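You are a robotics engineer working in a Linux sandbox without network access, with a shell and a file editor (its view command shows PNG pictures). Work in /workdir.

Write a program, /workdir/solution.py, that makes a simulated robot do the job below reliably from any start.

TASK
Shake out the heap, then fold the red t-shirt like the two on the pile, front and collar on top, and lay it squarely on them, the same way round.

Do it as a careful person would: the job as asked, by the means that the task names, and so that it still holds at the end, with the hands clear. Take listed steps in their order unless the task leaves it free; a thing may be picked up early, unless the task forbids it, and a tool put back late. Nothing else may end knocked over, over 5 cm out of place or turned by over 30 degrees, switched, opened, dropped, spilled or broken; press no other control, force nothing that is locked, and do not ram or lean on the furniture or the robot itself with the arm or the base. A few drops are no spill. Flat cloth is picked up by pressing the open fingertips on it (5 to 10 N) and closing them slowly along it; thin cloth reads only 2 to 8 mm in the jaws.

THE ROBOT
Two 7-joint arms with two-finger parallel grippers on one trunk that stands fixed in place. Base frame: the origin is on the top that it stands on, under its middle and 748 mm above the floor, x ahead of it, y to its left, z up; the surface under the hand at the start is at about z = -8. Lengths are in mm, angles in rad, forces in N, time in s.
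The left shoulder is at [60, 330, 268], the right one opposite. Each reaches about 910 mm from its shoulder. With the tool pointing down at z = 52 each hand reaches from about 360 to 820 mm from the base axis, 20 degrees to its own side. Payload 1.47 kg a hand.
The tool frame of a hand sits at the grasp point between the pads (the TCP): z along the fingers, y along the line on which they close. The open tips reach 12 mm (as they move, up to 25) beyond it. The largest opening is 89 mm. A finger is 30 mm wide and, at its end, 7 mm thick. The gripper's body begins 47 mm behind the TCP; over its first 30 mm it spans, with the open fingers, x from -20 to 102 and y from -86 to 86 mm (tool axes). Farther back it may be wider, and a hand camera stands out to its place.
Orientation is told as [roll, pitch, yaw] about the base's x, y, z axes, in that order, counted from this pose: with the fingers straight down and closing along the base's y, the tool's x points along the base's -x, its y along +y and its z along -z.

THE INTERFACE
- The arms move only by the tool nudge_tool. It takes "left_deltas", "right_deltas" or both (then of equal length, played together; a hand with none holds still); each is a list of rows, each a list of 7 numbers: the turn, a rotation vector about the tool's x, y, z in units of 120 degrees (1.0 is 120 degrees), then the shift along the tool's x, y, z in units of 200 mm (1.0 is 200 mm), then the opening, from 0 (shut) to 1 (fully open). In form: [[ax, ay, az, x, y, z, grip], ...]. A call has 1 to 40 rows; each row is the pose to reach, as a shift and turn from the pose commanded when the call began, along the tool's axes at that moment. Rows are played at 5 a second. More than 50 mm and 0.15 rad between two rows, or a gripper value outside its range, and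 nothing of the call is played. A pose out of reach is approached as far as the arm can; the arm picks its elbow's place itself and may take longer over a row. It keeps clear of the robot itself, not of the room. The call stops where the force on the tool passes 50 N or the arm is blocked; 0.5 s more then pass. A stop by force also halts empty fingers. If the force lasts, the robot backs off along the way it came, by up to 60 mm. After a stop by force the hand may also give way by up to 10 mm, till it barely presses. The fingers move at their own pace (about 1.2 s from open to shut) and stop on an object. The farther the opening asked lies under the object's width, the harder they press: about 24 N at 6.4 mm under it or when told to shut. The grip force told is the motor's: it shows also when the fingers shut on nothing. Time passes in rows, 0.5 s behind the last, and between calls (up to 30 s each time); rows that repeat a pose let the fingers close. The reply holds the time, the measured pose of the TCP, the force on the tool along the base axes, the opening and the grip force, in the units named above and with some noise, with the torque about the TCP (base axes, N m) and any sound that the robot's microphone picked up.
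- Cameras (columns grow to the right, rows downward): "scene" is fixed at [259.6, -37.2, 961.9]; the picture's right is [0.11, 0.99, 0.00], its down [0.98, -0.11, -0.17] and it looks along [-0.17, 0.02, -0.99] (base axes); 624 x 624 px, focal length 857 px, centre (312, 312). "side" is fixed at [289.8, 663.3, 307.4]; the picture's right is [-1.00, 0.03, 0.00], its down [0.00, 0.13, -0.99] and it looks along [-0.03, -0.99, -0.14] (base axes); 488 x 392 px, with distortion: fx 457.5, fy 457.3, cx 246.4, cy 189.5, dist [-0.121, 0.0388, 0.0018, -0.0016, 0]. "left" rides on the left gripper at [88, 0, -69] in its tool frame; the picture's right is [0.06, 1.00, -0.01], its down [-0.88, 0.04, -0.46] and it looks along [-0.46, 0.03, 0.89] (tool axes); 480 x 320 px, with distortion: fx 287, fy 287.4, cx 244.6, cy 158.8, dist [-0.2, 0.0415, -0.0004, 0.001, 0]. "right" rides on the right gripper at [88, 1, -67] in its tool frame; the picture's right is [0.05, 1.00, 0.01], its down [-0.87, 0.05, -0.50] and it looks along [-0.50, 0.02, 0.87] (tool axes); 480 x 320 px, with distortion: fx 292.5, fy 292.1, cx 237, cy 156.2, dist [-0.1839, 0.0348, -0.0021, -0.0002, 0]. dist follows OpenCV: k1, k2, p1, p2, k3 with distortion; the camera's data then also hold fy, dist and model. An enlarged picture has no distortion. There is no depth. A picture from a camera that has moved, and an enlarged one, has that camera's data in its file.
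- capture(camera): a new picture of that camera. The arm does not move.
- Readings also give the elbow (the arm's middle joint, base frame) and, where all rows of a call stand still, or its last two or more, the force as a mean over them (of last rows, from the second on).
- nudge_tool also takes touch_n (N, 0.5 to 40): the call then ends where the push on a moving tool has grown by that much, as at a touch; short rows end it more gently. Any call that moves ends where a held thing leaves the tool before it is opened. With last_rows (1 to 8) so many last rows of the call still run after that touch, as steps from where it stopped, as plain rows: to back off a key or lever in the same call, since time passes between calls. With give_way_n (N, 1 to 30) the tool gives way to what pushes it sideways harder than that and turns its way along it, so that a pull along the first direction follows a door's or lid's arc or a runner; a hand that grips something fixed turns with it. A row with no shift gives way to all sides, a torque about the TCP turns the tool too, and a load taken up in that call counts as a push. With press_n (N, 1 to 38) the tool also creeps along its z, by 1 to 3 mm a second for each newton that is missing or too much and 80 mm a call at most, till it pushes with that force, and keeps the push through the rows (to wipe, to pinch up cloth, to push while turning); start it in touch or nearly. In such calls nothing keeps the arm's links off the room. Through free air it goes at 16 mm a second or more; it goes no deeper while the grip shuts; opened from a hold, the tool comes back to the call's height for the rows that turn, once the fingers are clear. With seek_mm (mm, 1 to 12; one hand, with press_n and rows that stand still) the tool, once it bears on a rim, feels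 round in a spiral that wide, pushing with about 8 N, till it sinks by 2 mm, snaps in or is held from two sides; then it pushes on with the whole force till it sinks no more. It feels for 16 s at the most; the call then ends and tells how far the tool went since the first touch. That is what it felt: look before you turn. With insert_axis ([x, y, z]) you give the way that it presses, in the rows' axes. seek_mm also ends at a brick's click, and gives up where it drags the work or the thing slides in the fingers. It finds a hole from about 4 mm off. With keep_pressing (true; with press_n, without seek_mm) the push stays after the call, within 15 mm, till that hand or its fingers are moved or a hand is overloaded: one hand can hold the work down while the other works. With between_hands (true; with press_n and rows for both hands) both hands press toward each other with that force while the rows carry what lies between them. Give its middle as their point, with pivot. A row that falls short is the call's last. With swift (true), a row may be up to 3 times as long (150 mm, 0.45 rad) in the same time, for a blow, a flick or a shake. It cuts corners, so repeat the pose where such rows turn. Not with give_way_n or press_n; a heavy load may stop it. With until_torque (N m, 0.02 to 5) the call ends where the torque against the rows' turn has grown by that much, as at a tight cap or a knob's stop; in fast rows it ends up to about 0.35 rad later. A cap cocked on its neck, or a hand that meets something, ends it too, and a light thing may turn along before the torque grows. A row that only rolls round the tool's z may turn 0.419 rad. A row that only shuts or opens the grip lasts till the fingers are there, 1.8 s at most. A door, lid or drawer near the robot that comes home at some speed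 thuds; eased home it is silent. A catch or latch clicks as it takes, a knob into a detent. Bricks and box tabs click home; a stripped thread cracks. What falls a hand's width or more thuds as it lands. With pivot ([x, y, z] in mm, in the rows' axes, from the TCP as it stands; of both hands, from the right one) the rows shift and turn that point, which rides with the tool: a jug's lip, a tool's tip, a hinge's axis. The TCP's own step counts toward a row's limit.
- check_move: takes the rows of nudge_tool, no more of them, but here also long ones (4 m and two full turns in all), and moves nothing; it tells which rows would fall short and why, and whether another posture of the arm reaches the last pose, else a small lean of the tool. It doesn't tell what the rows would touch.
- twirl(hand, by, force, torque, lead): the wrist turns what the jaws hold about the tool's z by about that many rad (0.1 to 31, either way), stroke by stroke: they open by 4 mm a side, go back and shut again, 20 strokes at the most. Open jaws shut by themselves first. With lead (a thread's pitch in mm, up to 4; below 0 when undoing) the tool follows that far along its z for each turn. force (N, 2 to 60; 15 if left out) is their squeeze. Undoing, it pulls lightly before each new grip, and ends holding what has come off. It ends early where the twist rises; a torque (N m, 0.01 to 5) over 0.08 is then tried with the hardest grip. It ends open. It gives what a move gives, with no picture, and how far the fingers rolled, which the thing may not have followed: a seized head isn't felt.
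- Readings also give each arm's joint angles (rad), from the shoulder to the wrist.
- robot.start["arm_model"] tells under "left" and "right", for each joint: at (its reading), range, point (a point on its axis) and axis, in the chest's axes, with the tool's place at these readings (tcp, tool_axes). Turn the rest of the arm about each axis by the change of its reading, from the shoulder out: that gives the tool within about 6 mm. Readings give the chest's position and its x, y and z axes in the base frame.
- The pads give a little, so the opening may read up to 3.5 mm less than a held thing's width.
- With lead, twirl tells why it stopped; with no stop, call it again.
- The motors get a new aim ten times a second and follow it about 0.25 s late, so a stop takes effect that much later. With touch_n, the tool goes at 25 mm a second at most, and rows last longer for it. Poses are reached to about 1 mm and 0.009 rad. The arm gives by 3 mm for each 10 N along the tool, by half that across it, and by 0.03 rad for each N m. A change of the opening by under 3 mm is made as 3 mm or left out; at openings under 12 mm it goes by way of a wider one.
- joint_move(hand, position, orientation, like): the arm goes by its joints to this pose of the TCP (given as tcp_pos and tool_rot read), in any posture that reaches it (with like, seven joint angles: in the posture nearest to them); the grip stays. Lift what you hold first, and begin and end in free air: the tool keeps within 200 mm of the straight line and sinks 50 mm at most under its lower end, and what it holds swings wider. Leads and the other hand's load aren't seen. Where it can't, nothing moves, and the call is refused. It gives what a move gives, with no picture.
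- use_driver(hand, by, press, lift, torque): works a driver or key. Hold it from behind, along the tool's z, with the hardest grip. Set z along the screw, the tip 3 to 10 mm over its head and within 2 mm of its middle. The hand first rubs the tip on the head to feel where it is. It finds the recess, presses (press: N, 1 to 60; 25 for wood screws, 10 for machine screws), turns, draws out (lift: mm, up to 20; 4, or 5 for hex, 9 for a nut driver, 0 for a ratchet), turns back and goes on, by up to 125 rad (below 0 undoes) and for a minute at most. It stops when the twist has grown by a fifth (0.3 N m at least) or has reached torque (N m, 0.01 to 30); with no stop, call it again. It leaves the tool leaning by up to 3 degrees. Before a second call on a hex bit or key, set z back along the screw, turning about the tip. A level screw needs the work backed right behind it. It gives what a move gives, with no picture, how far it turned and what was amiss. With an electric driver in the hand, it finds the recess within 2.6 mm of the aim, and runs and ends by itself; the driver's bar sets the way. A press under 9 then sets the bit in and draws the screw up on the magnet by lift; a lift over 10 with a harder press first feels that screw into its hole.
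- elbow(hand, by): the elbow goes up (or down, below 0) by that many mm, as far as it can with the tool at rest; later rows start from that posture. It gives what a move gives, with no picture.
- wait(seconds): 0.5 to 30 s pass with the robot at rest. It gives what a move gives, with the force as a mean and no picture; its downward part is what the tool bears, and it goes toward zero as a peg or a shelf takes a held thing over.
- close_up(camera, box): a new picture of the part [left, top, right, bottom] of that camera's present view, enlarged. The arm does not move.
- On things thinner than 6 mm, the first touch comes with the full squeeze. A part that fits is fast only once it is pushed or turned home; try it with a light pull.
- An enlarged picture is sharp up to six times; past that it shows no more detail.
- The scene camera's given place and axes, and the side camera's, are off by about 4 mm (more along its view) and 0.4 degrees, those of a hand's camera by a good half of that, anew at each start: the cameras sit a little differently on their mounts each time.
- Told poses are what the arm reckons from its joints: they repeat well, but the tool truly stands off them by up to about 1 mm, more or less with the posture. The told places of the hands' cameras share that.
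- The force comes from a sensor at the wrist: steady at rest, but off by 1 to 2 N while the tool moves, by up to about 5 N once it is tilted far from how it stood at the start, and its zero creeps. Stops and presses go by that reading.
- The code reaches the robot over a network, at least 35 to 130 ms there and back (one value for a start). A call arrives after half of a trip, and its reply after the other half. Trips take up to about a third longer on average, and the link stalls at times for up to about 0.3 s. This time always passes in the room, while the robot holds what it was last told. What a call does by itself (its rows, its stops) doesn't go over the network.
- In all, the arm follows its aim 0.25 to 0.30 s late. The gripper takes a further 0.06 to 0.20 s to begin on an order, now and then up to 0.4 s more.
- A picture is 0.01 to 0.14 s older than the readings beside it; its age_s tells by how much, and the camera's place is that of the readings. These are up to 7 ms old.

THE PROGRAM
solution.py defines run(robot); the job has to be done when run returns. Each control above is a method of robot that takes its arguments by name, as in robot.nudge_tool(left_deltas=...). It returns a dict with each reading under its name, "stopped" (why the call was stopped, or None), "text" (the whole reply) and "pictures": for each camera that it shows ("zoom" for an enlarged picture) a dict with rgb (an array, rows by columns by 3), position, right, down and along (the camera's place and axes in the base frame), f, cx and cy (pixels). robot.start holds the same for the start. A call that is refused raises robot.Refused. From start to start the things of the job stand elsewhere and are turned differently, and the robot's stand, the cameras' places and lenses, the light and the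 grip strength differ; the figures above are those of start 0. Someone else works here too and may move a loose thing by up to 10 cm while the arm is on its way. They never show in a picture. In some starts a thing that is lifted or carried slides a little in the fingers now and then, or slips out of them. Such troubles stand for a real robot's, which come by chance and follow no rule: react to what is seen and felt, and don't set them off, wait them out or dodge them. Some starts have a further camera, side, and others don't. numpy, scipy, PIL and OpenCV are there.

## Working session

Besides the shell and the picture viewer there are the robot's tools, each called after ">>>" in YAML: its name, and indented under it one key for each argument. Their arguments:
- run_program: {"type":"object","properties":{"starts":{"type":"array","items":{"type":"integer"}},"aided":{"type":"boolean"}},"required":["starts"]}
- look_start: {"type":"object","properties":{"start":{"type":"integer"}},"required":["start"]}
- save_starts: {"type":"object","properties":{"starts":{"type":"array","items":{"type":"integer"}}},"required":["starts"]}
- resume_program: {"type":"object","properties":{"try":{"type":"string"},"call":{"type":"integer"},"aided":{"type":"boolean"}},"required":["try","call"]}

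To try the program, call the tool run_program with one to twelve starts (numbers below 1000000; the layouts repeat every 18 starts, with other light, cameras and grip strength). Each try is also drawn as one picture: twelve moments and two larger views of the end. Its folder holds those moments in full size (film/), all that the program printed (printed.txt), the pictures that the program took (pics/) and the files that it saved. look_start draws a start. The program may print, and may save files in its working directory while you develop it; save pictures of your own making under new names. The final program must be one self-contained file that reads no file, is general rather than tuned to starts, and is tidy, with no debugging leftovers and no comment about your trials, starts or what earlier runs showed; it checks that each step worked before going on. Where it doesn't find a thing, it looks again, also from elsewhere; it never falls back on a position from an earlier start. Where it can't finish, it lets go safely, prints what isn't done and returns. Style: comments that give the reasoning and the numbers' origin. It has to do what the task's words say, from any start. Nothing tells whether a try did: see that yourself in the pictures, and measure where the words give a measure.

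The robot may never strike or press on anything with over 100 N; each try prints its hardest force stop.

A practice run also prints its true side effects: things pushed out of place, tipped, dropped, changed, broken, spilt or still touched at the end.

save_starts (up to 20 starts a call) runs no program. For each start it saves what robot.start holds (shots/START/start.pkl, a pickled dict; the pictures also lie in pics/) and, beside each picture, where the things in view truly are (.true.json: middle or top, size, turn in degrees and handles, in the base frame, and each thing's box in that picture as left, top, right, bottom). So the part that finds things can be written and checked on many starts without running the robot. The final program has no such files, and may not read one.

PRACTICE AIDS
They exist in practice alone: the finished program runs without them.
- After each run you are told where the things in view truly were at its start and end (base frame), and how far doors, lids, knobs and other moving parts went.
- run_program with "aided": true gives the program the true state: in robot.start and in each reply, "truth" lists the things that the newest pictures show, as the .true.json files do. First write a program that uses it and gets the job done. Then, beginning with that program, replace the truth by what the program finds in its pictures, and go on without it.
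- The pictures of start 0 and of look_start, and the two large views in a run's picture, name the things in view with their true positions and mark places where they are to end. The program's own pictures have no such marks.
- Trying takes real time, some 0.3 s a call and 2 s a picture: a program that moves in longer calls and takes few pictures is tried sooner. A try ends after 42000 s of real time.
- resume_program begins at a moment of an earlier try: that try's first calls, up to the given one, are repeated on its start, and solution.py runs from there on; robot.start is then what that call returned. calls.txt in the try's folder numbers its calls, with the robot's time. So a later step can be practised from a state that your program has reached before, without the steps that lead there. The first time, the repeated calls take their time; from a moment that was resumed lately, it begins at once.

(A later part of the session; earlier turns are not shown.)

```bash
cd /workdir && cat src/d_plan.py
```

```text
# ---------------------------------------------------------------- planning the handling
# Limp cloth stays flat only between two hands, so every step is a pair of Grips and a pair of
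# tracks: pinch, carry, let go.

class Grip:
    """A pinch across an edge: one fingertip lands `gap` outside it, the other `bite` inside.
    The outer one does the travelling, so the cloth farther in stays where it is."""

    def __init__(self, edge, out, bite, gap):
        self.out, self.jaw, self.opening = out, angle_of(out), bite + gap
        self.middle = edge + out * (gap - bite) / 2
        self.held = edge - out * (bite - 3)

    def press(self, z, tilt=0.0):
        return Station(self.middle, z, self.jaw, self.opening, pressing=True, tilt=tilt)


def edge_grip(outline, inside, out, bite, gap=8.0):
    """The Grip on the edge that lies along `out` from a place, be that edge ragged or aslant."""
    reach = outline.reach(inside + np.outer([-10, 0, 10], left_of(out)), out)
    spread = min(reach.max() - reach[1], 12)
    return Grip(inside + (reach[1] + spread) * out, out, bite + spread, gap)


def end_grips(body, overs, bite, gap=8.0):
    return [edge_grip(body.outline, body.at(60.0, over), -body.up, bite, gap) for over in overs]


def hem_grips(body):
    return end_grips(body, np.array([1, -1]) * (body.width / 2 - 17), 24)


Tip = collections.namedtuple("Tip", "place out bluntness")      # a square corner's bluntness is 0.25


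def find_tips(outline, room):
    """The Tips of an outline, but for those on the pile: a pinch would take the yellow shirt along."""
    hull = cv2.convexHull(outline.edge.astype(np.float32))
    cloth = outline.grid.place(np.argwhere(outline.mask))
    tips = []
    for tip in cv2.approxPolyDP(hull, 4, True)[:, 0].astype(float):
        near = cloth[norm(cloth - tip) < 35]
        if room.off_pile(near.mean(0)) > 20:
            tips.append(Tip(tip, unit(tip - near.mean(0)), max(len(near) * outline.grid.cell ** 2 / (PI * 35 ** 2), 0.25)))
    return tips


def tip_pairs(tips, body, ends, width, chance):
    """Pairs of tips, most promising first: the aim is a hold by both sleeves, which squares the
    whole shirt. If its `body` is made out, they are the tips that stand out at its top. In a heap,
    sharp tips far apart are likely to be corners. Once it has hung from two `ends` (the newer one
    first), the tip that hung lowest is sure to be one; with one of those ends it should span the
    hem, or the sleeves, which are 1.5 times as wide. Some `chance` keeps this from going in circles."""
    def merit(a, b):
        if body:
            return dot(a - b, body.across) + 0.5 * dot(a + b, body.up) + chance.uniform(0, 15)
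        if ends is None:
            return norm(a - b)
        depth = abs(dot(a - ends[0], left_of(unit(ends[1] - ends[0]))))
        misfit = abs(norm(a - b) - np.array([0.95, 1.42]) * width).min()      # a pinched end stays rumpled
        return 2 * depth - (np.maximum(norm(ends - b), 50) + (0, 20)).min() - min(misfit, 80) + chance.uniform(0, 30)

    pairs = (itertools.combinations if ends is None and not body else itertools.permutations)(tips, 2)
    return sorted(((a, b) for a, b in pairs if norm(a.place - b.place) > 150),
                  key=lambda pair: 200 * sum(tip.bluntness for tip in pair) - merit(*(tip.place for tip in pair)))


def tip_grips(pair, bite):
    """Ways (handicap, Grips) to pinch two tips. Aslant, a hand can lean away from the trunk."""
    return [(15 * abs(np.array(slants)).sum(), [Grip(tip, heading(angle_of(out) + slant), bite, 0)
                                                for (tip, out, _), slant in zip(pair, slants)])
            for slants in itertools.product((0, 0.5, -0.5), repeat=2)]


TAUT, SINKING, HALF_DOWN, LETTING_GO = -9, -7, -5, -3       # Stations of a track, counted from its end


def letting_go(xy, z, jaw, way, lean, sweep, rise):
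    """The pinched edge stands up between the fingers. They open while moving on along `way`, so
    that the trailing one tips it over. Meanwhile they `rise` only enough to clear cloth ahead."""
    opening = 42
    return [Station(xy, z, jaw, 0, lean * way), Station(xy + sweep * way, z + rise, jaw, opening, lean * way),
            Station(xy + 1.25 * sweep * way, z + 55, jaw, opening, lean * way)]


def turning(places, heights, jaw, turn):
    """Stations on which two held points, given at its start and end, make a level turn as one."""
    start, end = np.array(places)
    half = (start[0] - start[1]) / 2
    shares = np.linspace(0, 1, 2 + int(max(abs(turn) / 0.7, norm(end - start).max() / 220)))
    return [[Station((1 - k) * start.mean(0) + k * end.mean(0) + side * norm(half) * heading(angle_of(half) + k * turn),
                     np.interp(k, [0, 1], heights), jaw[index] + k * turn) for k in shares]
            for index, side in enumerate((1, -1))]


def fold_track(grip, target, way, z, thickness, rise, sweep=40.0, pull=0.0):
    """Turn an edge over, if need be after pulling the whole shirt the other way. The arc is 3/4
    as high as a half circle, which leaves the flap slack, so that it does not drag the rest; the
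    hand tips over with it."""
    start, travel, jaw = grip.held - pull * way, target - grip.held, grip.jaw + wrap(angle_of(-way) - grip.jaw)
    pulling = [Station(place, z + 14, grip.jaw) for place in (grip.held, start)] if pull else []
    arc = [Station(start + travel * (1 - np.cos(a)) / 2, z + thickness * a / PI + 0.375 * norm(travel) * np.sin(a),
                   np.interp(a, [0, 0.6 * PI], [grip.jaw, jaw]), lean=0.5 * way * a / PI)
           for a in np.linspace(0, PI, 6)[1:-1]]
    return [grip.press(z), *pulling, *arc, *letting_go(start + travel, z + thickness, jaw, way, 0.5, sweep, rise)]


def strip_widths(room):
    """At the hem and at the shoulders. The flaps open by some 2 mm each while the packet hangs,
    so the strip is folded that much narrower than the pile; its hem end, which will lie
    underneath, a little more so."""
    return room.pile.width - np.array([10.0, 4.0])


def near_side(up):
    return -1 if left_of(up)[0] > 0 else 1


def first_crease(body, side, room):
    """How far off the body's axis it is to lie, at the hem and at the shoulders, for hem and
    collar to be in the strip's middle. The light, open shirt follows the hands by 3 mm."""
    return strip_widths(room) / 2 + 3 + [0, 0.85 * side * collar_middle(body)]


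def second_crease(body, side, room):
    along = np.linspace(0.08, 0.85, 24) * body.length
    level, slope, _ = fit_line(along, body.outline.reach(body.at(along), -side * body.across))
    return strip_widths(room) - level - slope * along[[0, -1]]


def side_folds(body, side, crease, room, pull=0.0):
    """Ways to fold one side in, sleeve and all. A hand that takes its corner aslant can lean
    another way, and so reach farther, but it twists the flap."""
    out = side * body.across
    shoulder = np.clip(body.top(side * (body.width / 2 + 19)) - 14, 0.76 * body.length, 0.86 * body.length)
    lowers = [(handicap, edge_grip(body.outline, body.corners[side] + 20 * (body.up - out),
                                   heading(slant) @ [out, -body.up], 24 / heading(slant).max()))
              for slant, handicap in ((0, 0), (0.7, 22), (1.2, 110))]
    uppers = [(0, edge_grip(body.outline, body.at(shoulder), out, 32)),
              (90, edge_grip(body.outline, body.at(shoulder - 15, side * (body.width / 2 - 12)), unit(out + body.up), 32))]
    ways = []
    for pair in itertools.product(lowers, uppers):
        handicaps, grips = zip(*pair)
        # The hand at the shoulder has to clear the other sleeve.
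        tracks = [fold_track(g, g.held - 2 * (dot(g.held - body.hem, out) - line - 1) * out, -out, room.level, 11, rise, pull=pull)
                  for g, line, rise in zip(grips, crease, (7, PAR['sleeve_rise']))]
        ways.append((sum(handicaps), (grips, tracks)))
    return ways


def hem_folds(body, room):
    """Ways to fold the strip in half, hem to collar. The turn of this pack takes up 12 mm. The
    collar's half is left short, since the pinch that lifts the packet rolls the fold on."""
    reach = 2 * (body.length - room.pile.length + PAR['roll']) - 12
    grips = end_grips(body, np.array([1, -1]) * (body.width / 2 - PAR['hem_in']), 28)
    targets = [g.held + body.up * (reach - 2 * dot(g.held - body.hem, body.up)) for g in grips]
    return [(40 - sweep, (grips, [fold_track(*pair, body.up, room.level + 2, 18, PAR['hem_rise'], sweep) for pair in zip(grips, targets)]))
            for sweep in (40, 22)]


def laying(held, jaws, span, hang, tail, way, turn, room, doubt=0.0):
    """Tracks that take a hanging shirt from two places and lay it down along `way`, its lowest
    part at `tail`. The hands sink as fast as they advance, so that the cloth is neither dragged
    nor slack. It is expected to `hang` so far, or up to `doubt` farther."""
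    half = np.outer([1, -1], heading(angle_of(held[0] - held[1]) + turn)) * span / 2
    z, top = room.level, room.pile_top + hang + doubt
    tracks = turning([held, tail - (25 + 0.4 * doubt) * way + half], [top + 25, top], jaws, turn)
    for jaw, track, end in zip(np.add(jaws, turn), tracks, tail + half):
        track += [Station(end + along * way, z + up, jaw)
                  for along, up in ((10, hang), (45, hang - 25), (hang / 2 + 15, hang / 2), (hang - 15, 24))]
        track += letting_go(end + (hang + 3) * way, z + 6, jaw, way, 0.0, 36, 2)
    return tracks


def lay_tracks(grips, span, hang, tail, way, turn, room, doubt=0.0, pinch_at=None):
    """Lift the shirt clear by two Grips, turn it over the middle of its new place, draw the
    hands `span` apart there, and lay it down."""
    held, jaws = np.array([g.held for g in grips]), np.array([g.jaw for g in grips])
    half = np.outer([0.5, -0.5], heading(angle_of(held[0] - held[1]) + turn))
    middle = tail + way * hang / 2
    # Rise over the cloth, not over its edge, lest it be swept across the bench.
    inward = -np.mean([g.out for g in grips], 0) * hang / 2
    aloft = held + ((inward + middle - held.mean(0)) / 2 if pinch_at is None else inward)
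    low, top = room.level if pinch_at is None else pinch_at, room.pile_top + hang + doubt + 25
    turns = turning([aloft, middle + half * norm(held[0] - held[1])], [top, top], jaws, turn)
    lays = laying(middle + half * span, jaws + turn, span, hang, tail, way, 0.0, room, doubt)
    return [[grip.press(low), Station(grip.held + 0.25 * inward, low + 0.3 * hang, grip.jaw), *turned, lay[0], *lay[SINKING - 1:]]
            for grip, turned, lay in zip(grips, turns, lays)]


Stacking = collections.namedtuple("Stacking", "room overs cut shift sweep")


def stacking_tracks(stacking, jaw):
    """Lay the packet, which hangs from its fold with the collar down, on the pile from the
    collar's end. Where there is no room for that, the start is cut short or the whole is
    shifted. Some 30 mm of the packet's length are up between the fingers."""
    room, overs, cut, shift, sweep = stacking
    pile, z = room.pile, room.pile_top
    hang, end = pile.length - 10, PAR['end'] + shift
    path = [(hang - 12, hang + 32), (hang - 34, hang - 4), (hang - 78, hang - 36), (0.35 * hang, 0.45 * hang), (16, 33)]
    tracks = []
    for over in overs:
        tracks.append([Station(pile.at(end + min(along, hang - 12 - cut * (1 + 0.15 * k)), over), z + up, jaw)
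                       for k, (along, up) in enumerate(path)]
                      + letting_go(pile.at(end, over), z + 13, jaw, -pile.up, 0.5, sweep, PAR['rise']))
    return tracks


def best_cost(tracks, room, begun=None):
    return next(plan_tracks(tracks, room, begun))[0]


def cheapest(options, *costs, usual=0.0, seconds=4.0):
    """Of (handicap, option) pairs, the (total, option) with the least handicap plus costs. Costs
    are worked out one by one, always for the option that leads. With each that is still unknown
    taken to be `usual`, a good option is followed up before all others have been begun. After
    `seconds` of computing that guess soars, so the search ends even if all options are bad."""
    totals, done = np.array([handicap for handicap, _ in options], float), np.zeros(len(options), int)
    begun = time.thread_time()
    while True:
        guess = usual + ((time.thread_time() - begun) / seconds) ** 8
        k = (totals + guess * (len(costs) - done)).argmin()
        if done[k] == len(costs):
            return totals[k], options[k][1]
        totals[k] += costs[done[k]](options[k][1])
        done[k] += 1


def easiest(ways, room, stations=None):
    """The (cost, (grips, tracks)) of the best way to do a step, judged by its first `stations`."""
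    return cheapest(ways, lambda way: best_cost([track[:stations] for track in way[1]], room))


def stackings(room):
    """Ways (handicap, Stacking) to lay a packet on the pile, the best first."""
    wide = room.pile.width / 2 - PAR['carry_in']
    return [((a + b) / 3 + excess(cut, 7) + abs(shift) + (40 - sweep) / 3, Stacking(room, (wide - a, b - wide), cut, shift, sweep))
            for a, b, cut, shift, sweep in itertools.product((0, 18), (0, 18), (0, 14, 28), (0, 8, -8), (40, 30, 20))]


def stacking_cost(stacking):
    return best_cost(stacking_tracks(stacking, angle_of(stacking.room.pile.up)), stacking.room)


def carry(packet, stacking):
    """Lift the face-down packet by its fold and lay it down the other way, which turns it over.
    Gives the cost, the Grips and the tracks."""
    room = stacking.room
    overs = np.array(stacking.overs) - (PAR['taut'], -PAR['taut'])     # so that the fold is drawn taut
    grips = end_grips(packet, -overs, PAR['bite'], 12)
    held, jaw = np.array([g.held for g in grips]), grips[0].jaw
    turn = wrap(angle_of(room.pile.up) - jaw)
    ends = stacking_tracks(stacking, jaw + turn)
    start, z = [track[0].pose[:2] for track in ends], ends[0][0].pose[2]
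    hang = room.pile.length - 10
    middles = turning([held + 0.55 * hang * packet.up, start], [z, z], [jaw, jaw], turn)
    tracks = [[g.press(room.level + 5 - 20 * PAR['tilt'], PAR['tilt']), Station(g.held + 0.12 * hang * packet.up, room.level + 0.3 * hang, jaw),
               *middle[:-1], *end] for g, middle, end in zip(grips, middles, ends)]
    return best_cost(tracks, room), grips, tracks


# Half outlines, in lengths and half widths, and the mm that each point wants to keep from other
# things: 25 for fingertips, less where cloth only lies.
SHIRT_SHAPE = np.array([[0, 0.3, 25], [0, 1, 25], [0.2, 1, 10], [0.4, 1, 10], [0.62, 1, 10], [0.68, 1.33, -10],
                        [0.8, 1.2, 20], [0.9, 0.88, 10], [0.95, 0.56, 15], [1, 0.3, 15], [1, 0, 15]])
OBLONG = np.array([[0, 0, 25], [0, 1, 25], [0.5, 1, 25], [1, 1, 25], [1, 0, 25]])


def figure(shape, hem, up, width, length):
    both = np.vstack([shape, shape[::-1] * [1, -1, 1]])[:, :2] * [length, width / 2]
    return np.asarray(hem)[..., None, :] + both @ np.array([up, left_of(up)])


def crowding(shape, hem, up, width, length, room):
    """What it costs to lay a figure there. Cloth clings to cloth and snags on loose things, so
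    these and the pile count the most."""
    rim = figure(shape, hem, up, width, length)
    inside = (rim[..., ::2, :] + rim.mean(-2, keepdims=True)) / 2
    fine = np.linspace(rim, np.roll(rim, 1, -2), 4, endpoint=False)
    nearest, on_feet = (off(fine).min((0, -1)) for off in (room.off_things, off_feet))
    return (excess(np.r_[shape[:, 2], shape[::-1, 2]] - room.margin(rim), 7).sum(-1) + excess(25 - nearest, 1.4) + excess(-8 - on_feet, 2)
            + excess(25 - room.margin(inside), 7).sum(-1) + excess(35 - room.off_pile(rim), 3.5).sum(-1))


def free_places(shape, width, length, room, handicap):
    """Ways (handicap, (hem, up)) to lay a figure on the bench. Of places within 25 mm of each
    other only the best is kept."""
    middles = Grid((380, 0), (160, 340), 10.0).places().reshape(-1, 2)
    options = []
    for up in heading(np.radians(np.arange(0, 360, 10))):
        hems = middles - up * length / 2
        costs = crowding(shape, hems, up, width, length, room) + norm((middles - (360, 0)) / (70, 200)) ** 2 + handicap(up)
        for _ in range(20):
            best = costs.argmin()
            options.append((costs[best], (hems[best], up)))
            costs[norm(hems - hems[best]) < 25] = np.inf
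    return options


def plan_shifting(body, turns, margin, *costs):
    """The cheapest (cost, (by, turn)) of moving folded cloth over the bench, within a `margin`."""
    shifts, options = Grid((0, 0), 300, 20.0).places().reshape(-1, 2), []
    for turn in turns:
        handicaps = norm(shifts) / 3 + 40 * abs(turn)
        for k in (0.25, 0.5, 0.75, 1):
            up = heading(angle_of(body.up) + k * turn)
            rims = figure(OBLONG, body.outline.middle + k * shifts - up * body.length / 2, up, body.width, body.length)
            handicaps = handicaps + excess(20 * k - margin(rims), 4).sum(-1)
        options += [(cost, (by, turn)) for cost, by in zip(handicaps, shifts) if cost < UNSAFE or not by.any()]
    return cheapest(options, *costs, usual=15, seconds=20)


def sliding(packet, by, turn, room):
    """The Stations on which two pressed fingertips shift and turn the packet, which is some 18 mm
    thick. They bear ahead of its middle, since it is too limp to be pushed."""
    return [Station(packet.outline.middle + k * by + 45 * heading(angle_of(by) + (k - 0.5) * turn), room.level + 28,
                    angle_of(by) + PI / 2 + (k - 0.5) * turn, 85, pressing=True) for k in (0, 0.5, 1)]


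def plan_sliding(packet, stacking):
    """The (cost, (by, turn)) that brings the packet to where it can be carried from."""
    room = stacking.room
    return plan_shifting(packet, np.linspace(-1.2, 1.2, 9), room.margin,
                         lambda way: single_handed(sliding(packet, *way, room), room)[0],
                         lambda way: carry(packet.moved(*way), stacking)[0])


def pushing(pile, by, room):
    """The Nudges that push the pile by its lowest shirt, in line with its middle, and back off.
    The other shirts ride on that one."""
    way = unit(by)
    out = min((pile.up, -pile.up, pile.across, -pile.across), key=lambda side: dot(side, way))
    edge = pile.outline.middle - pile.outline.reach(pile.outline.middle, -way) * way + 2 * out
    return [Nudge(edge + share * by + off * out, room.level + 3 + up, out) for share, off, up in (
        (0, 35, 20), (0, 35, 0), (0, 0, 0), (0.33, 0, 0), (0.67, 0, 0), (1, 0, 0), (1, 35, 0), (1, 45, 80))]


def plan_fetching(room, packet_middle=(-999, 0)):
    """Where the pile has to be for both hands to work on it with ease, which is mostly where it
    lies. Gives the shift to there and the Stacking."""
    def margin(places):         # the packet is under 300 mm across
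        return np.minimum(room.grid.read(room.margins, places, -99), norm(places - packet_middle) - 150)

    def push_cost(pile, by):        # pushed aslant, it would turn
        nudges, slant = pushing(pile, by, room), abs(wrap(angle_of(by) - angle_of(pile.up), PI / 2))
        return (single_handed(nudges, room.with_pile(None))[0] + excess(slant - 0.2, 0.03)
                + excess(50 - off_feet(np.array([nudge.pose[:2] for nudge in nudges])).min(), 0.5))

    def moved(by):
        return stackings(room.with_pile(room.pile.moved(by)))

    cost, stacking = cheapest(stackings(room), stacking_cost, seconds=8)
    say('stacking', cost, stacking[1:])  #D
    if cost > AWKWARD / 2:
        # Cramped hands would crease the packet, so their cost counts thrice.
        least, (by, _) = plan_shifting(room.pile, [0.0], margin, lambda way: push_cost(room.pile, way[0]),
                                       lambda way: 3 * stacking_cost(moved(way[0])[0][1]),
                                       lambda way: push_cost(room.pile.moved(way[0]), -way[0]))
        say('fetching', least, by)  #D
        if least < min(3 * cost, UNSAFE):
            return by, cheapest(moved(by), stacking_cost)[1]
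    if cost > UNSAFE:
        raise Impossible("the pile cannot be reached with both hands")
    return np.zeros(2), stacking


def pulled(hem, up, pull):
    return hem + pull * near_side(up) * left_of(up), up


def with_pulls(handicap, place, width, length, room):
    """Options (handicap, (hem, up, pull)). The hands cannot work as near to a wall as the shirt
    can lie, but can pull it off by the side that is folded first."""
    return [(handicap + (pull and 25 + pull / 2 + 0.4 * crowding(SHIRT_SHAPE, *pulled(*place, pull), width, length, room)),
             (*place, pull)) for pull in (0, 30, 55, 80)]


def folding_costs(width, length, stacking, room, stations=None, body=None):
    """For each step of folding and stacking, a function that tells what it costs the arms if
    the shirt lies at (hem, up) and is pulled so far. Unless its body is seen, it is sketched."""
    def sketch(hem, up, shape, wide, long):
        end = hem + (length - long) * up
        if body and shape is SHIRT_SHAPE:
            return body.moved(hem - body.hem)
        grid = Grid(hem + up * length / 2, 250, 3.0, up)
        cells = (figure(shape, end, up, wide, long) - grid.origin) @ grid.axes.T / grid.cell
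        mask = cv2.fillPoly(np.zeros(grid.shape, np.uint8), [cells[:, ::-1].round().astype(np.int32)], 1)
        return Body(Outline(grid, mask > 0), end, up, wide)

    def sides(hem, up, which, pull):
        return side_folds(sketch(hem, up, SHIRT_SHAPE, width, length), which * near_side(up), strip / 2, room, pull)

    def cost(ways):
        return easiest(ways, room, stations)[0]

    def carrying(place):        # a packet that lies badly can be slid, but must leave room for the pile
        packet = sketch(*pulled(*place), OBLONG, strip[1], length / 2)
        return min(carry(packet, stacking)[0], EXTRA_STEP) + excess(30 - stacking.room.off_pile(packet.outline.edge).min(), 3)

    strip = strip_widths(room)
    return [lambda place: cost(sides(*pulled(*place), -1, 0)),
            lambda place: cost(hem_folds(sketch(*pulled(*place), OBLONG, strip[1], length), room)),
            lambda place: cost(sides(*place[:2], 1, place[2])), carrying]


def opening_hang(span, width, length):
    """The wider a shirt is held, the less far it hangs: 2/3 of its length by its sleeves' ends."""
    return length * min(0.66 * 1.3 * width / span, 0.94)


def plan_opening(held, pointing, span, width, length, room, tracks, begun=None):
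    """The (cost, tracks) that lay out a shirt which is held by two tips. These are mostly the
    sleeves' ends, so they should point against the pile's collar: the last lay turns the shirt
    over. Else it is laid the way the tips are `pointing`, so that they do not fold back."""
    def laid(place):
        turn = wrap(angle_of(left_of(place[1])) - angle_of(held[0] - held[1]), PI)
        return tracks(span, hang, *place, turn, room, doubt=30)

    hang = opening_hang(span, width, length)
    ahead = unit(left_of(held[0] - held[1]))
    ahead *= np.sign(dot(ahead, pointing))
    wide = max(span / width, 1.0) + 0.05
    shape = np.array([[0.1, 0.3, 25], [0.1, 1, 35], [0.4, 1, 20], [0.7, 1.1, 10], [1.08, wide, 25], [1.08, 0.7, 10], [1.08, 0.25, 10]])
    options = free_places(shape, width, hang, room,
                          lambda up: 20 + 20 * dot(up, room.pile.up) + 20 * up[1] ** 2 + 25 * (dot(up, ahead) < 0))
    cost, place = cheapest(options, lambda place: best_cost(laid(place), room, begun), usual=8)
    say('opening', cost, place, norm(held[0] - held[1]))  #D
    return cost, laid(place)


def plan_unstacking(packet, room):
    """Grips and tracks that take the packet off the pile again. These level, narrow pinches in
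    its thick end do not get down to the yellow shirt."""
    z = room.pile_top + 8
    ways = [(inset + abs(a - b) / 2, end_grips(packet, (packet.width / 2 - a, b - packet.width / 2), inset + 28, 2 - inset))
            for inset in (0, 25, 50) for a, b in ((22, 22), (22, 44), (44, 22))]
    grips = cheapest(ways, lambda pair: best_cost([[grip.press(z)] for grip in pair], room))[1]
    hang = packet.length - dot(grips[0].held - packet.hem, packet.up)

    def tracks(place):
        turn = wrap(angle_of(place[1]) - grips[0].jaw, PI)
        return lay_tracks(grips, norm(grips[0].held - grips[1].held), hang, *place, turn, room, 2 * (packet.length - hang), z)

    places = free_places(OBLONG, 1.6 * packet.width, 1.3 * packet.length, room, lambda up: 0)
    return grips, tracks(cheapest(places, lambda place: best_cost([track[3:] for track in tracks(place)], room), usual=20)[1])


def plan_spreading(grips, flip, width, length, stacking, room, spoilt=()):
    """The (cost, tracks) of laying a shirt, held by its hem, where it can best be folded, and
    rather not along a way in which it has landed `spoilt`. If the arms cannot turn it that far at
    once, it is turned as far as they can."""
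    def handicap(up):
        return 8 + 8 * dot(up, room.pile.up) + 10 * up[1] ** 2 + 50 * sum(norm(up - way) < 0.1 for way in spoilt)

    def tracks(hem, up):
        turn = wrap(angle_of(up if flip else -up) - grips[0].jaw)
        span = norm(grips[0].held - grips[1].held) + 10         # taut, so that the hem does not sag
        return lay_tracks(grips, span, length - 20, hem + (length + 5) * up, -up, turn, room)

    def too_far(place):
        return dot(place[1] if flip else -place[1], grips[0].out) < -0.35      # 110 degrees cross the arms

    def moving(place):
        return 0 if too_far(place) else best_cost(tracks(*place[:2]), room)

    def landed(cost, turn):         # it lands up to 4 degrees askew and 8 mm off
        return lambda place: min(cost((place[0] + 8 * room.ahead, heading(angle_of(place[1]) + turn), place[2])) / 2, UNSAFE)

    spots = free_places(SHIRT_SHAPE, width, length, room, handicap)
    places = [option for cost, spot in spots for option in with_pulls(cost + EXTRA_STEP * too_far(spot), spot, width, length, room)]
    pinching, (*folding, _) = (folding_costs(width, length, stacking, room, stations) for stations in (1, None))
    cost, place = cheapest(places, *pinching, lambda place: min(moving(place), EXTRA_STEP),
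                           *(landed(step, turn) for step in folding for turn in (0.07, -0.07)), usual=8, seconds=50)
    say('goal', cost, place)  #D
    if too_far(place) or moving(place) > EXTRA_STEP:
        nearer = [(own + 100 * norm(spot[1] - place[1]), spot) for own, spot in spots if not too_far(spot)]
        cost, place = cost - EXTRA_STEP, cheapest(nearer, moving, usual=8, seconds=10)[1]
        say('spreading', flip, cost, place)  #D
    return cost, tracks(*place[:2])
```

```bash
cd /workdir && sed -n 1,380p src/e_job.py
```

```text
# ---------------------------------------------------------------- looking

class Eyes:
    """Looks straight down with a hand's camera: seen so, the height of the cloth hardly shifts
    its outline, and these cameras are the best calibrated ones."""

    def __init__(self, robot, arms, room):
        self.robot, self.arms, self.room = robot, arms, room
        self.mounts = {}
        for hand in HANDS:
            picture, axes = self.capture(hand), tool_axes(arms.pose[hand])
            self.mounts[hand] = ((picture["position"] - np.array(robot.start[hand + "_tcp_pos"])) @ axes,
                                 picture["along"] @ axes)

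    def capture(self, hand):
        self.hand, self.picture = hand, self.robot.capture(camera=hand)["pictures"][hand]
        return self.picture

    def view_pose(self, hand, middle, height, yaw):
        """The fingers fill the picture's lower corners, so `middle` is put 0.09 rad above its centre."""
        eye, gaze = self.mounts[hand]
        pose = np.array([0, 0, 0, yaw, 0, 0, FULL_OPEN])
        slant = (tool_axes(pose) @ gaze)[:2]
        pose[4:6] = np.arcsin(norm(slant)) * unit(slant)
        axes = tool_axes(pose)
        pose[:3] = [*(middle + 0.09 * height * heading(yaw)), height] - axes @ eye - tcp_offset(pose, axes)
        return pose

    def views(self, hand, middle, height):
        way = middle - SHOULDER[hand][:2]
        options = np.array(list(itertools.product((0, 50, 100), angle_of(way) + np.arange(0.3, 6, 0.25))))
        poses = np.array([self.view_pose(hand, middle, height - lower, yaw) for lower, yaw in options])
        return Choices(hand, poses, options[:, 0] / 15 + norm(way) / 200, self.room, spare=30)

    def look(self, middle, height):
        """A picture from over that place, or from as near to it as an arm safely gets."""
        for place in np.linspace(middle, (300, 0), 6):
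            views = {hand: self.views(hand, place, height) for hand in HANDS}
            hand = min(HANDS, key=lambda h: views[h].cost[0])
            if views[hand].cost[0] < AWKWARD:
                break
        self.arms.open_wide()
        self.arms.reach({hand: views[hand].poses[0], OTHER[hand]: PARKED[OTHER[hand]]})
        return self.capture(hand)

    def enlarge(self, places, z, margin):
        """A close-up, within the last picture, of these places and `margin` mm round them."""
        picture = self.picture
        pixels = project(picture, np.column_stack([places, np.full(len(places), z)]))
        size = np.array(picture["rgb"].shape[1::-1])
        need = np.ptp(pixels, axis=0) + 2 * margin * picture["f"] / (picture["position"][2] - z)
        half = size * min((need / size).max(), 0.95) / 2
        middle = np.clip((pixels.min(0) + pixels.max(0)) / 2, half, size - half)
        box = np.concatenate([middle - half, middle + half]).round().astype(int).tolist()
        return self.robot.close_up(camera=self.hand, box=box)["pictures"]["zoom"]

    def overviews(self):
        """Ever more pictures of the bench: first of its middle, then from either side."""
        self.arms.open_wide()
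        self.arms.reach({h: self.view_pose(h, np.array([375, 210 * SIDE[h]]), 700, PI) for h in HANDS})
        pictures = [self.capture(hand) for hand in HANDS]
        yield pictures
        for place in ((280, 560), (280, -560), (300, 0)):
            pictures.append(self.look(np.array(place, float), 620))
            yield pictures

    def red_in(self, picture, z, grid):
        rgb, seen = grid.view(picture, z)
        mask = red_cloth(rgb, seen & self.room.on_bench(grid.places()), grid.cell)
        # Even a tight heap covers more than a hand's span squared.
        return Outline(grid, mask) if mask is not None and mask.sum() * grid.cell ** 2 > 120 ** 2 else None

    def shirt_places(self, guess):
        if guess is not None:
            yield guess
        for pictures in self.overviews():
            found = [self.red_in(picture, self.room.level + 20, self.room.grid) for picture in pictures[-2:]]
            if any(found):
                yield max(filter(None, found), key=lambda outline: outline.area).middle

    def shirt(self, guess, z, height):
        """The red shirt's outline, taken to lie at height z."""
        for place in self.shirt_places(guess):
            for _ in range(3):
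                rough = self.red_in(self.look(place, height), z, Grid(place, 480, 3.0))
                if rough is None:
                    break
                if norm(rough.middle - place) < 55:
                    return self.red_in(self.enlarge(rough.edge, z, 45), z, Grid(rough.middle, 350)) or rough
                place = rough.middle
        raise Impossible("the red shirt is nowhere to be seen")

    def yellow_places(self, pictures):
        """Where the pile may be, likeliest first. The grain of wood leads by a few grey levels."""
        grid, places = self.room.grid, self.room.grid.places()
        shown = [grid.view(picture, self.room.level + 30) for picture in pictures]
        lead = np.max([yellow_lead(grid, rgb, seen & self.room.on_bench(places)) for rgb, seen in shown], 0)
        lead[places[..., 0] < 50] = 0       # behind the robot's feet
        for _ in range(3):
            if lead.max() > 6:
                place = places.reshape(-1, 2)[lead.argmax()]
                lead[norm(places - place) < 150] = 0
                yield place

    def pile(self, place, top=None):
        """The pile's top shirt and its height, or None. The outline is that of the shirt's
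        rounded sides, 8 mm under its top. Two folded shirts are about 35 mm high."""
        z = self.room.level + 35 if top is None else top
        for _ in range(2):
            self.look(place, 500)
            picture = self.enlarge([place], z, 185)
            pile = find_pile(picture, z - 8, place)
            if pile is None or norm(pile.outline.middle - place) < 40:
                break
            place = pile.outline.middle
        if pile is not None and top is None:
            hand = self.hand
            self.arms.move({hand: [shifted(self.arms.pose[hand], 140 * unit((330, 0) - place + (0, 150 * SIDE[hand])))]})
            self.capture(hand)
            z = matching_height(picture, self.enlarge([place], z, 185), pile.outline.middle, z + np.arange(-20, 31))
            pile = find_pile(picture, z - 8, pile.outline.middle)
        return pile and (pile, z)

    def collar_error(self):
        """How far the collar's end of a half-laid packet lies to the left of the pile's. The
        hanging half hides the far side from each camera, so each judges its own side. An edge
        that is not seen counts as lying right."""
        pile, errors = self.room.pile, []
        grid = Grid(pile.at(pile.length - 5), (60, 160), axis=pile.up)
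        starts = pile.at(pile.length - np.arange(45.0, 60.0))       # just under the shoulders
        for hand in HANDS:
            rgb, seen = grid.view(self.capture(hand), self.room.pile_top + 14)      # halfway up its sides
            red = redness(blur(rgb, 1)) * seen
            mask = largest_part(red > max(0.11, 0.42 * np.percentile(red, 90)))
            if mask.sum() < 1500:
                continue
            side = np.sign(dot(self.arms.pose[hand][:2] - pile.hem, pile.across))
            outward = side * pile.across
            reach = Outline(grid, mask).reach(starts, outward)
            shown = grid.read(1.0 * seen, starts + (reach[:, None] + 4) * outward) * (reach > 0) > 0.5
            error = reach[shown].max(initial=0) - pile.outline.reach(starts, outward).max()
            if shown.mean() > 0.6 and abs(error) < 45:      # else the hanging half is in the way
                errors.append(side * error)
        say('   sides', errors)  #D
        return np.mean(errors or 0)


# ---------------------------------------------------------------- handling the cloth

class Hands:
    """Carries out pairs of tracks."""

    def __init__(self, arms, eyes, room):
        self.arms, self.eyes, self.room = arms, eyes, room
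        self.deeper = 0         # after a miss, the next pinch is set this much farther in
        self.inset = 0          # and so is its outer finger, if that landed on something

    def holding(self):
        """Pinched cloth reads 2 mm or more, empty jaws 0."""
        return [hand for hand in HANDS if self.arms.pose[hand][6] == 0 and self.arms.width(hand) > 0.9]

    def touch_bench(self, shirt_middle):
        """The bench's height, felt at a bare place. The robot stands within about 1 cm of it."""
        room, arms = self.room, self.arms
        places = Grid((390, 0), (120, 480), 20.0).places().reshape(-1, 2)
        clear = np.minimum(room.margin(places), norm(places - shirt_middle) - 200)
        merits = np.minimum(clear, 90) - abs(norm(abs(places) - SHOULDER["left"][:2]) - 370) / 10
        for _ in range(3):
            place = places[merits.argmax()]
            hand = "left" if place[1] > 0 else "right"
            pose = np.array([*place, 20, PI + angle_of(place - SHOULDER[hand][:2]), 0, 0, 40])
            pose = Choices(hand, pose + np.outer(np.linspace(-2.4, 2.4, 9), np.eye(7)[3]), 0.0, room, spare=40).poses[0]
            arms.reach({hand: shifted(pose, up=130), OTHER[hand]: PARKED[OTHER[hand]]})
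            arms.move({hand: [pose]})
            arms.play({hand: [shifted(pose, up=-1.5 * k) for k in range(1, 36)]}, touch_n=3)
            level = arms.pose[hand][2]
            arms.move({hand: [shifted(pose, up=130)]})
            if -26 < level < 12:
                return level
            merits[norm(places - place) < 150] -= 1000
        raise Setback("the bench's top was not felt")

    def approach(self, grips, tracks):
        """Bring the hands over their first Stations, in a way that lets them reach all others.
        Gives each hand's Grip and poses. The controller's check does not know that the elbows are
        raised on the way, so if no plan passes it, an easy one is taken all the same."""
        plans = itertools.takewhile(lambda item: item[0] < UNSAFE, plan_tracks(tracks, self.room))
        doubted = []
        for cost, plan in itertools.chain(itertools.islice(plans, 4), doubted):
            say('plan', cost and round(cost), {h: p[[0, -3]].round(2).tolist() for h, p in plan.items()})  #D
            first = {hand: poses[0] for hand, poses in plan.items()}
            self.arms.reach(stand_off(first, self.room, 140))
            own = {hand: min(grips, key=lambda g: norm(g.middle - first[hand][:2])) for hand in HANDS}
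            paths = {h: [first[h], shifted(first[h], own[h].held - own[h].middle), *plan[h][1:]] for h in HANDS}
            if cost is None or self.arms.can(paths):
                self.arms.move({hand: [shifted(pose, up=75)] for hand, pose in first.items()}, 25)
                return own, plan
            if cost < AWKWARD:
                doubted.append((None, plan))
        raise Setback("the arms cannot do that where the shirt lies")

    def pinch(self, outline, grips, tracks):
        """Press the open fingertips on the cloth and close them along it. Gives the plan."""
        arms, (grips, plan) = self.arms, self.approach(grips, tracks)
        for hand in HANDS:
            moved = drift(self.eyes.capture(hand), plan[hand][0][2] + 6, outline, plan[hand][0][:2], 70, redness)
            say('drift', moved)  #D
            if norm(moved) > 25:
                raise Missed("the shirt has been moved")
        down = {hand: shifted(plan[hand][0], -(self.deeper + self.inset) * grip.out, 4, grip.opening + 2 * self.deeper)
                for hand, grip in grips.items()}
        arms.move({hand: [shifted(pose, up=14)] for hand, pose in down.items()})
        if not arms.play({hand: [pose] for hand, pose in down.items()}, touch_n=10) and arms.reading["stopped"]:
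            self.inset += 12
            raise Missed("something lies under a finger")
        rows = {hand: [shifted(pose, (grips[hand].held - grips[hand].middle) * k, opening=pose[6] * (1 - k))
                       for k in (0, 0, 0, 0, 0.25, 0.5, 0.75, 1, 1)] for hand, pose in arms.pose.items()}
        closed = arms.play(rows, press_n=9.5 if self.deeper else 7)
        arms.trail = [{hand: shifted(pose, up=12) for hand, pose in arms.pose.items()}]
        if not closed or len(self.holding()) < 2:
            self.deeper = min(self.deeper + 4, 8)
            raise Missed("a pinch came up empty")
        self.deeper = self.inset = 0
        return plan

    def follow(self, plan, first, last, stride):
        self.arms.move({hand: poses[first:last] for hand, poses in plan.items()}, stride)
        if len(self.holding()) < 2:
            raise Missed("the shirt slipped out of the fingers")

    def travel(self, plan, first, last, period):
        """Carry hanging cloth in a whole number of its swings (`period` rows), so that it ends still."""
        way = max(norm(np.diff(poses[first - 1:last, :3], axis=0)).sum() for poses in plan.values())
        self.follow(plan, first, last, max(way, 1) / (period * np.ceil(max(way, 1) / (36 * period))))

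    def stretch(self, plan, most):
        """Draw the hands apart until the cloth is taut, then ease it."""
        arms = self.arms
        apart, planned = (plan["left"][k, :2] - plan["right"][k, :2] for k in (TAUT - 1, TAUT))
        rows = {hand: [] for hand in HANDS}
        for span, (hand, poses) in itertools.product(np.linspace(norm(apart), most, 25)[1:], plan.items()):
            share = np.clip((span - norm(apart)) / max(norm(planned) - norm(apart), (most - norm(apart)) / 2), 0, 1)
            pose = poses[TAUT - 1] + share * (poses[TAUT] - poses[TAUT - 1]) * [0, 0, 0, 0, 1, 1, 0]
            rows[hand].append(shifted(pose, SIDE[hand] * unit(apart) * (span - norm(apart)) / 2))
        clear = arms.clear_poses(rows)
        if clear:
            arms.play({hand: rows[hand][:clear] for hand in HANDS}, touch_n=4)
            arms.move({h: [shifted(arms.pose[h], -SIDE[h] * unit(apart) * 8)] for h in HANDS})

    def shake(self):
        arms = self.arms
        arms.play({h: [shifted(arms.pose[h], up=up) for up in (-25, 30, -35, 30, -35, 0)] for h in HANDS}, swift=True)

    def release(self, plan):
        """The fingers take about 0.6 s to open, so the first three rows are short."""
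        paths = {}
        for hand, (*_, down, swept, risen) in plan.items():
            way = unit(swept[:2] - down[:2])
            paths[hand] = [shifted(down, way * by, (swept[2] - down[2]) * by / 16, share * swept[6])
                           for by, share in ((3, 0.6), (8, 1), (16, 1))]
            paths[hand] += [swept, risen]
        self.arms.move(paths)
        self.withdraw()

    def withdraw(self):
        arms = self.arms
        up = np.clip(self.room.level + 170 - min(pose[2] for pose in arms.pose.values()), 0, 120)
        arms.move({hand: [pose] for hand, pose in stand_off(arms.pose, self.room, up).items()})

    def one_hand(self, stations, room):
        """Bring a hand over the first of the Stations that it reaches. Gives it and its poses. The
        other hand waits high up, which sets its upper arm upright and out of the way."""
        _, hand, poses = single_handed(stations, room)
        if poses:
            self.arms.reach(stand_off({hand: poses[0], OTHER[hand]: PARKED[OTHER[hand]]}, room, 150))
            self.arms.move({hand: [shifted(poses[0], up=100)]}, 15)
        return hand, poses

    def slide(self, packet, by, turn):
        """Shift and turn the packet under the fingertips. Their pads hold on it, and its layers on
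        each other, better than it does on the bench; a harder press would shear the layers."""
        arms, (hand, poses) = self.arms, self.one_hand(sliding(packet, by, turn, self.room), self.room)
        if len(poses) < 3:
            raise Setback("no hand can slide the shirt that way")
        arms.move({hand: poses[:1]})
        arms.play({hand: poses[:1] * 16}, press_n=5)
        path = np.linspace(poses[0], poses[-1], min(int(max(norm(by) / 14, abs(turn) / 0.07)) + 2, 39))
        arms.play({hand: [shifted(pose, up=arms.pose[hand][2] - pose[2]) for pose in (*path, path[-1])]}, press_n=5)
        say('slid', by, turn)  #D
        arms.move({hand: [shifted(arms.pose[hand], up=60)]}, 20)
        self.withdraw()

    def push_pile(self, by):
        nudges = pushing(self.room.pile, by, self.room)
        hand, poses = self.one_hand(nudges, self.room.with_pile(None))
        if len(poses) < len(nudges):
            raise Setback("no hand can push the pile that way")
        say('push', by, hand, np.array(poses)[:, :6].round(2).tolist())  #D
        self.arms.move({hand: poses}, 15)
        self.withdraw()

    def tuck_in(self, body, stacked=False):
        """Push back a sleeve's end that sticks out over a folded side. Tells if there was one."""
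        room = self.room
        along, side, tip, edge = protrusion(body)
        if tip < max(edge, strip_widths(room)[0] / 2 - 8) + 10:
            return False
        if stacked:     # just over the rounded edge of the yellow shirt
            z, path = room.pile_top - 6, ((tip + 18, 0), (edge + 2, 0), (edge + 25, 0))
        else:           # the fingers rise over the strip's own edge, which is some 10 mm thick
            z, path = room.level, ((tip + 18, 3), (edge + 12, 5), (edge, 13), (edge - 25, 17))
        hand, poses = self.one_hand([Station(body.at(along, side * off), z + up, angle_of(body.across), pressing=True)
                                     for off, up in path], room.with_pile(None) if stacked else room)
        say('tuck', along, side, tip, edge, len(poses))  #D
        if len(poses) == len(path):
            self.arms.move({hand: [shifted(poses[0], up=20), *poses, shifted(poses[-1], up=60)]}, [40, *[15] * len(path), 40])
        if poses:
            self.withdraw()
        return len(poses) == len(path)

    def pat(self, body):
        """Pat the air out of the shirt on the pile. Fingertips that go down to just under the
        pile's former top press with about 5 N."""
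        places = [body.at(along * body.length, over * body.width) for along, over in (
            (0.3, -0.27), (0.3, 0), (0.3, 0.27), (0.62, 0.27), (0.62, 0), (0.62, -0.27), (0.46, -0.14), (0.46, 0.14))]
        z = max(self.room.pile_top - PAR['pat'], self.room.level + 22)
        hand, poses = self.one_hand([Station(place, z, angle_of(body.up), 34, pressing=True) for place in places], self.room)
        if poses:
            self.arms.move({hand: [shifted(pose, up=up) for pose in poses for up in (70, 30, 0, 0, 35, 70)]})
            self.withdraw()

    def let_go(self):
        """After a setback: take what is held back the way it came, open the fingers and rise."""
        arms = self.arms
        with contextlib.suppress(Setback, arms.robot.Refused):
            if self.holding():
                arms.move({hand: [poses[hand] for poses in reversed(arms.trail)] for hand in HANDS}, 46)
        with contextlib.suppress(Setback, arms.robot.Refused):
            arms.move({h: [shifted(pose, up=up, opening=max(pose[6], 36)) for up in (2, 2, 60)]
                       for h, pose in arms.pose.items()})
        with contextlib.suppress(Setback, arms.robot.Refused):
            self.withdraw()


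# ---------------------------------------------------------------- the job

class Job:
    """The steps of the task. Each begins with a look, which also checks the step before it."""

    def __init__(self, robot):
        self.room = Room()
        self.arms = Arms(robot, self.room)
        self.eyes = Eyes(robot, self.arms, self.room)
        self.hands = Hands(self.arms, self.eyes, self.room)
        self.place = self.up = None         # where the shirt is thought to lie, and its collar to point
        self.width = self.length = None     # of its body, laid flat
        self.stacking = None        # how it is to go on the pile
        self.home = None            # the pile as it lay, if it had to be drawn in
        self.stacked = False
        self.chance = np.random.default_rng(0)

    def get_bearings(self):
        room, eyes = self.room, self.eyes
        for pictures in eyes.overviews():
            room.survey(pictures)
            heaps = [eyes.red_in(picture, 20, room.grid) for picture in pictures]
            pile = any(heaps) and next(filter(None, map(eyes.pile, eyes.yellow_places(pictures[-2:]))), None)
            if pile:
                break
        else:
            raise Impossible("the heap and the pile were not both found")
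        room.set_pile(*pile)
        self.place = max(filter(None, heaps), key=lambda outline: outline.area).middle
        room.level = self.hands.touch_bench(self.place)
        say('room', room.level, room.depth, 'pile', room.pile.outline.middle, np.degrees(angle_of(room.pile.up)), room.pile.width, room.pile.length, room.pile_top)  #D
        # A t-shirt is folded to a little over half its width, and in half lengthwise.
        self.width, self.length = 1.8 * room.pile.width, 2 * room.pile.length
        self.stacking = plan_fetching(room)[1]

    def see_pile(self, expected):
```

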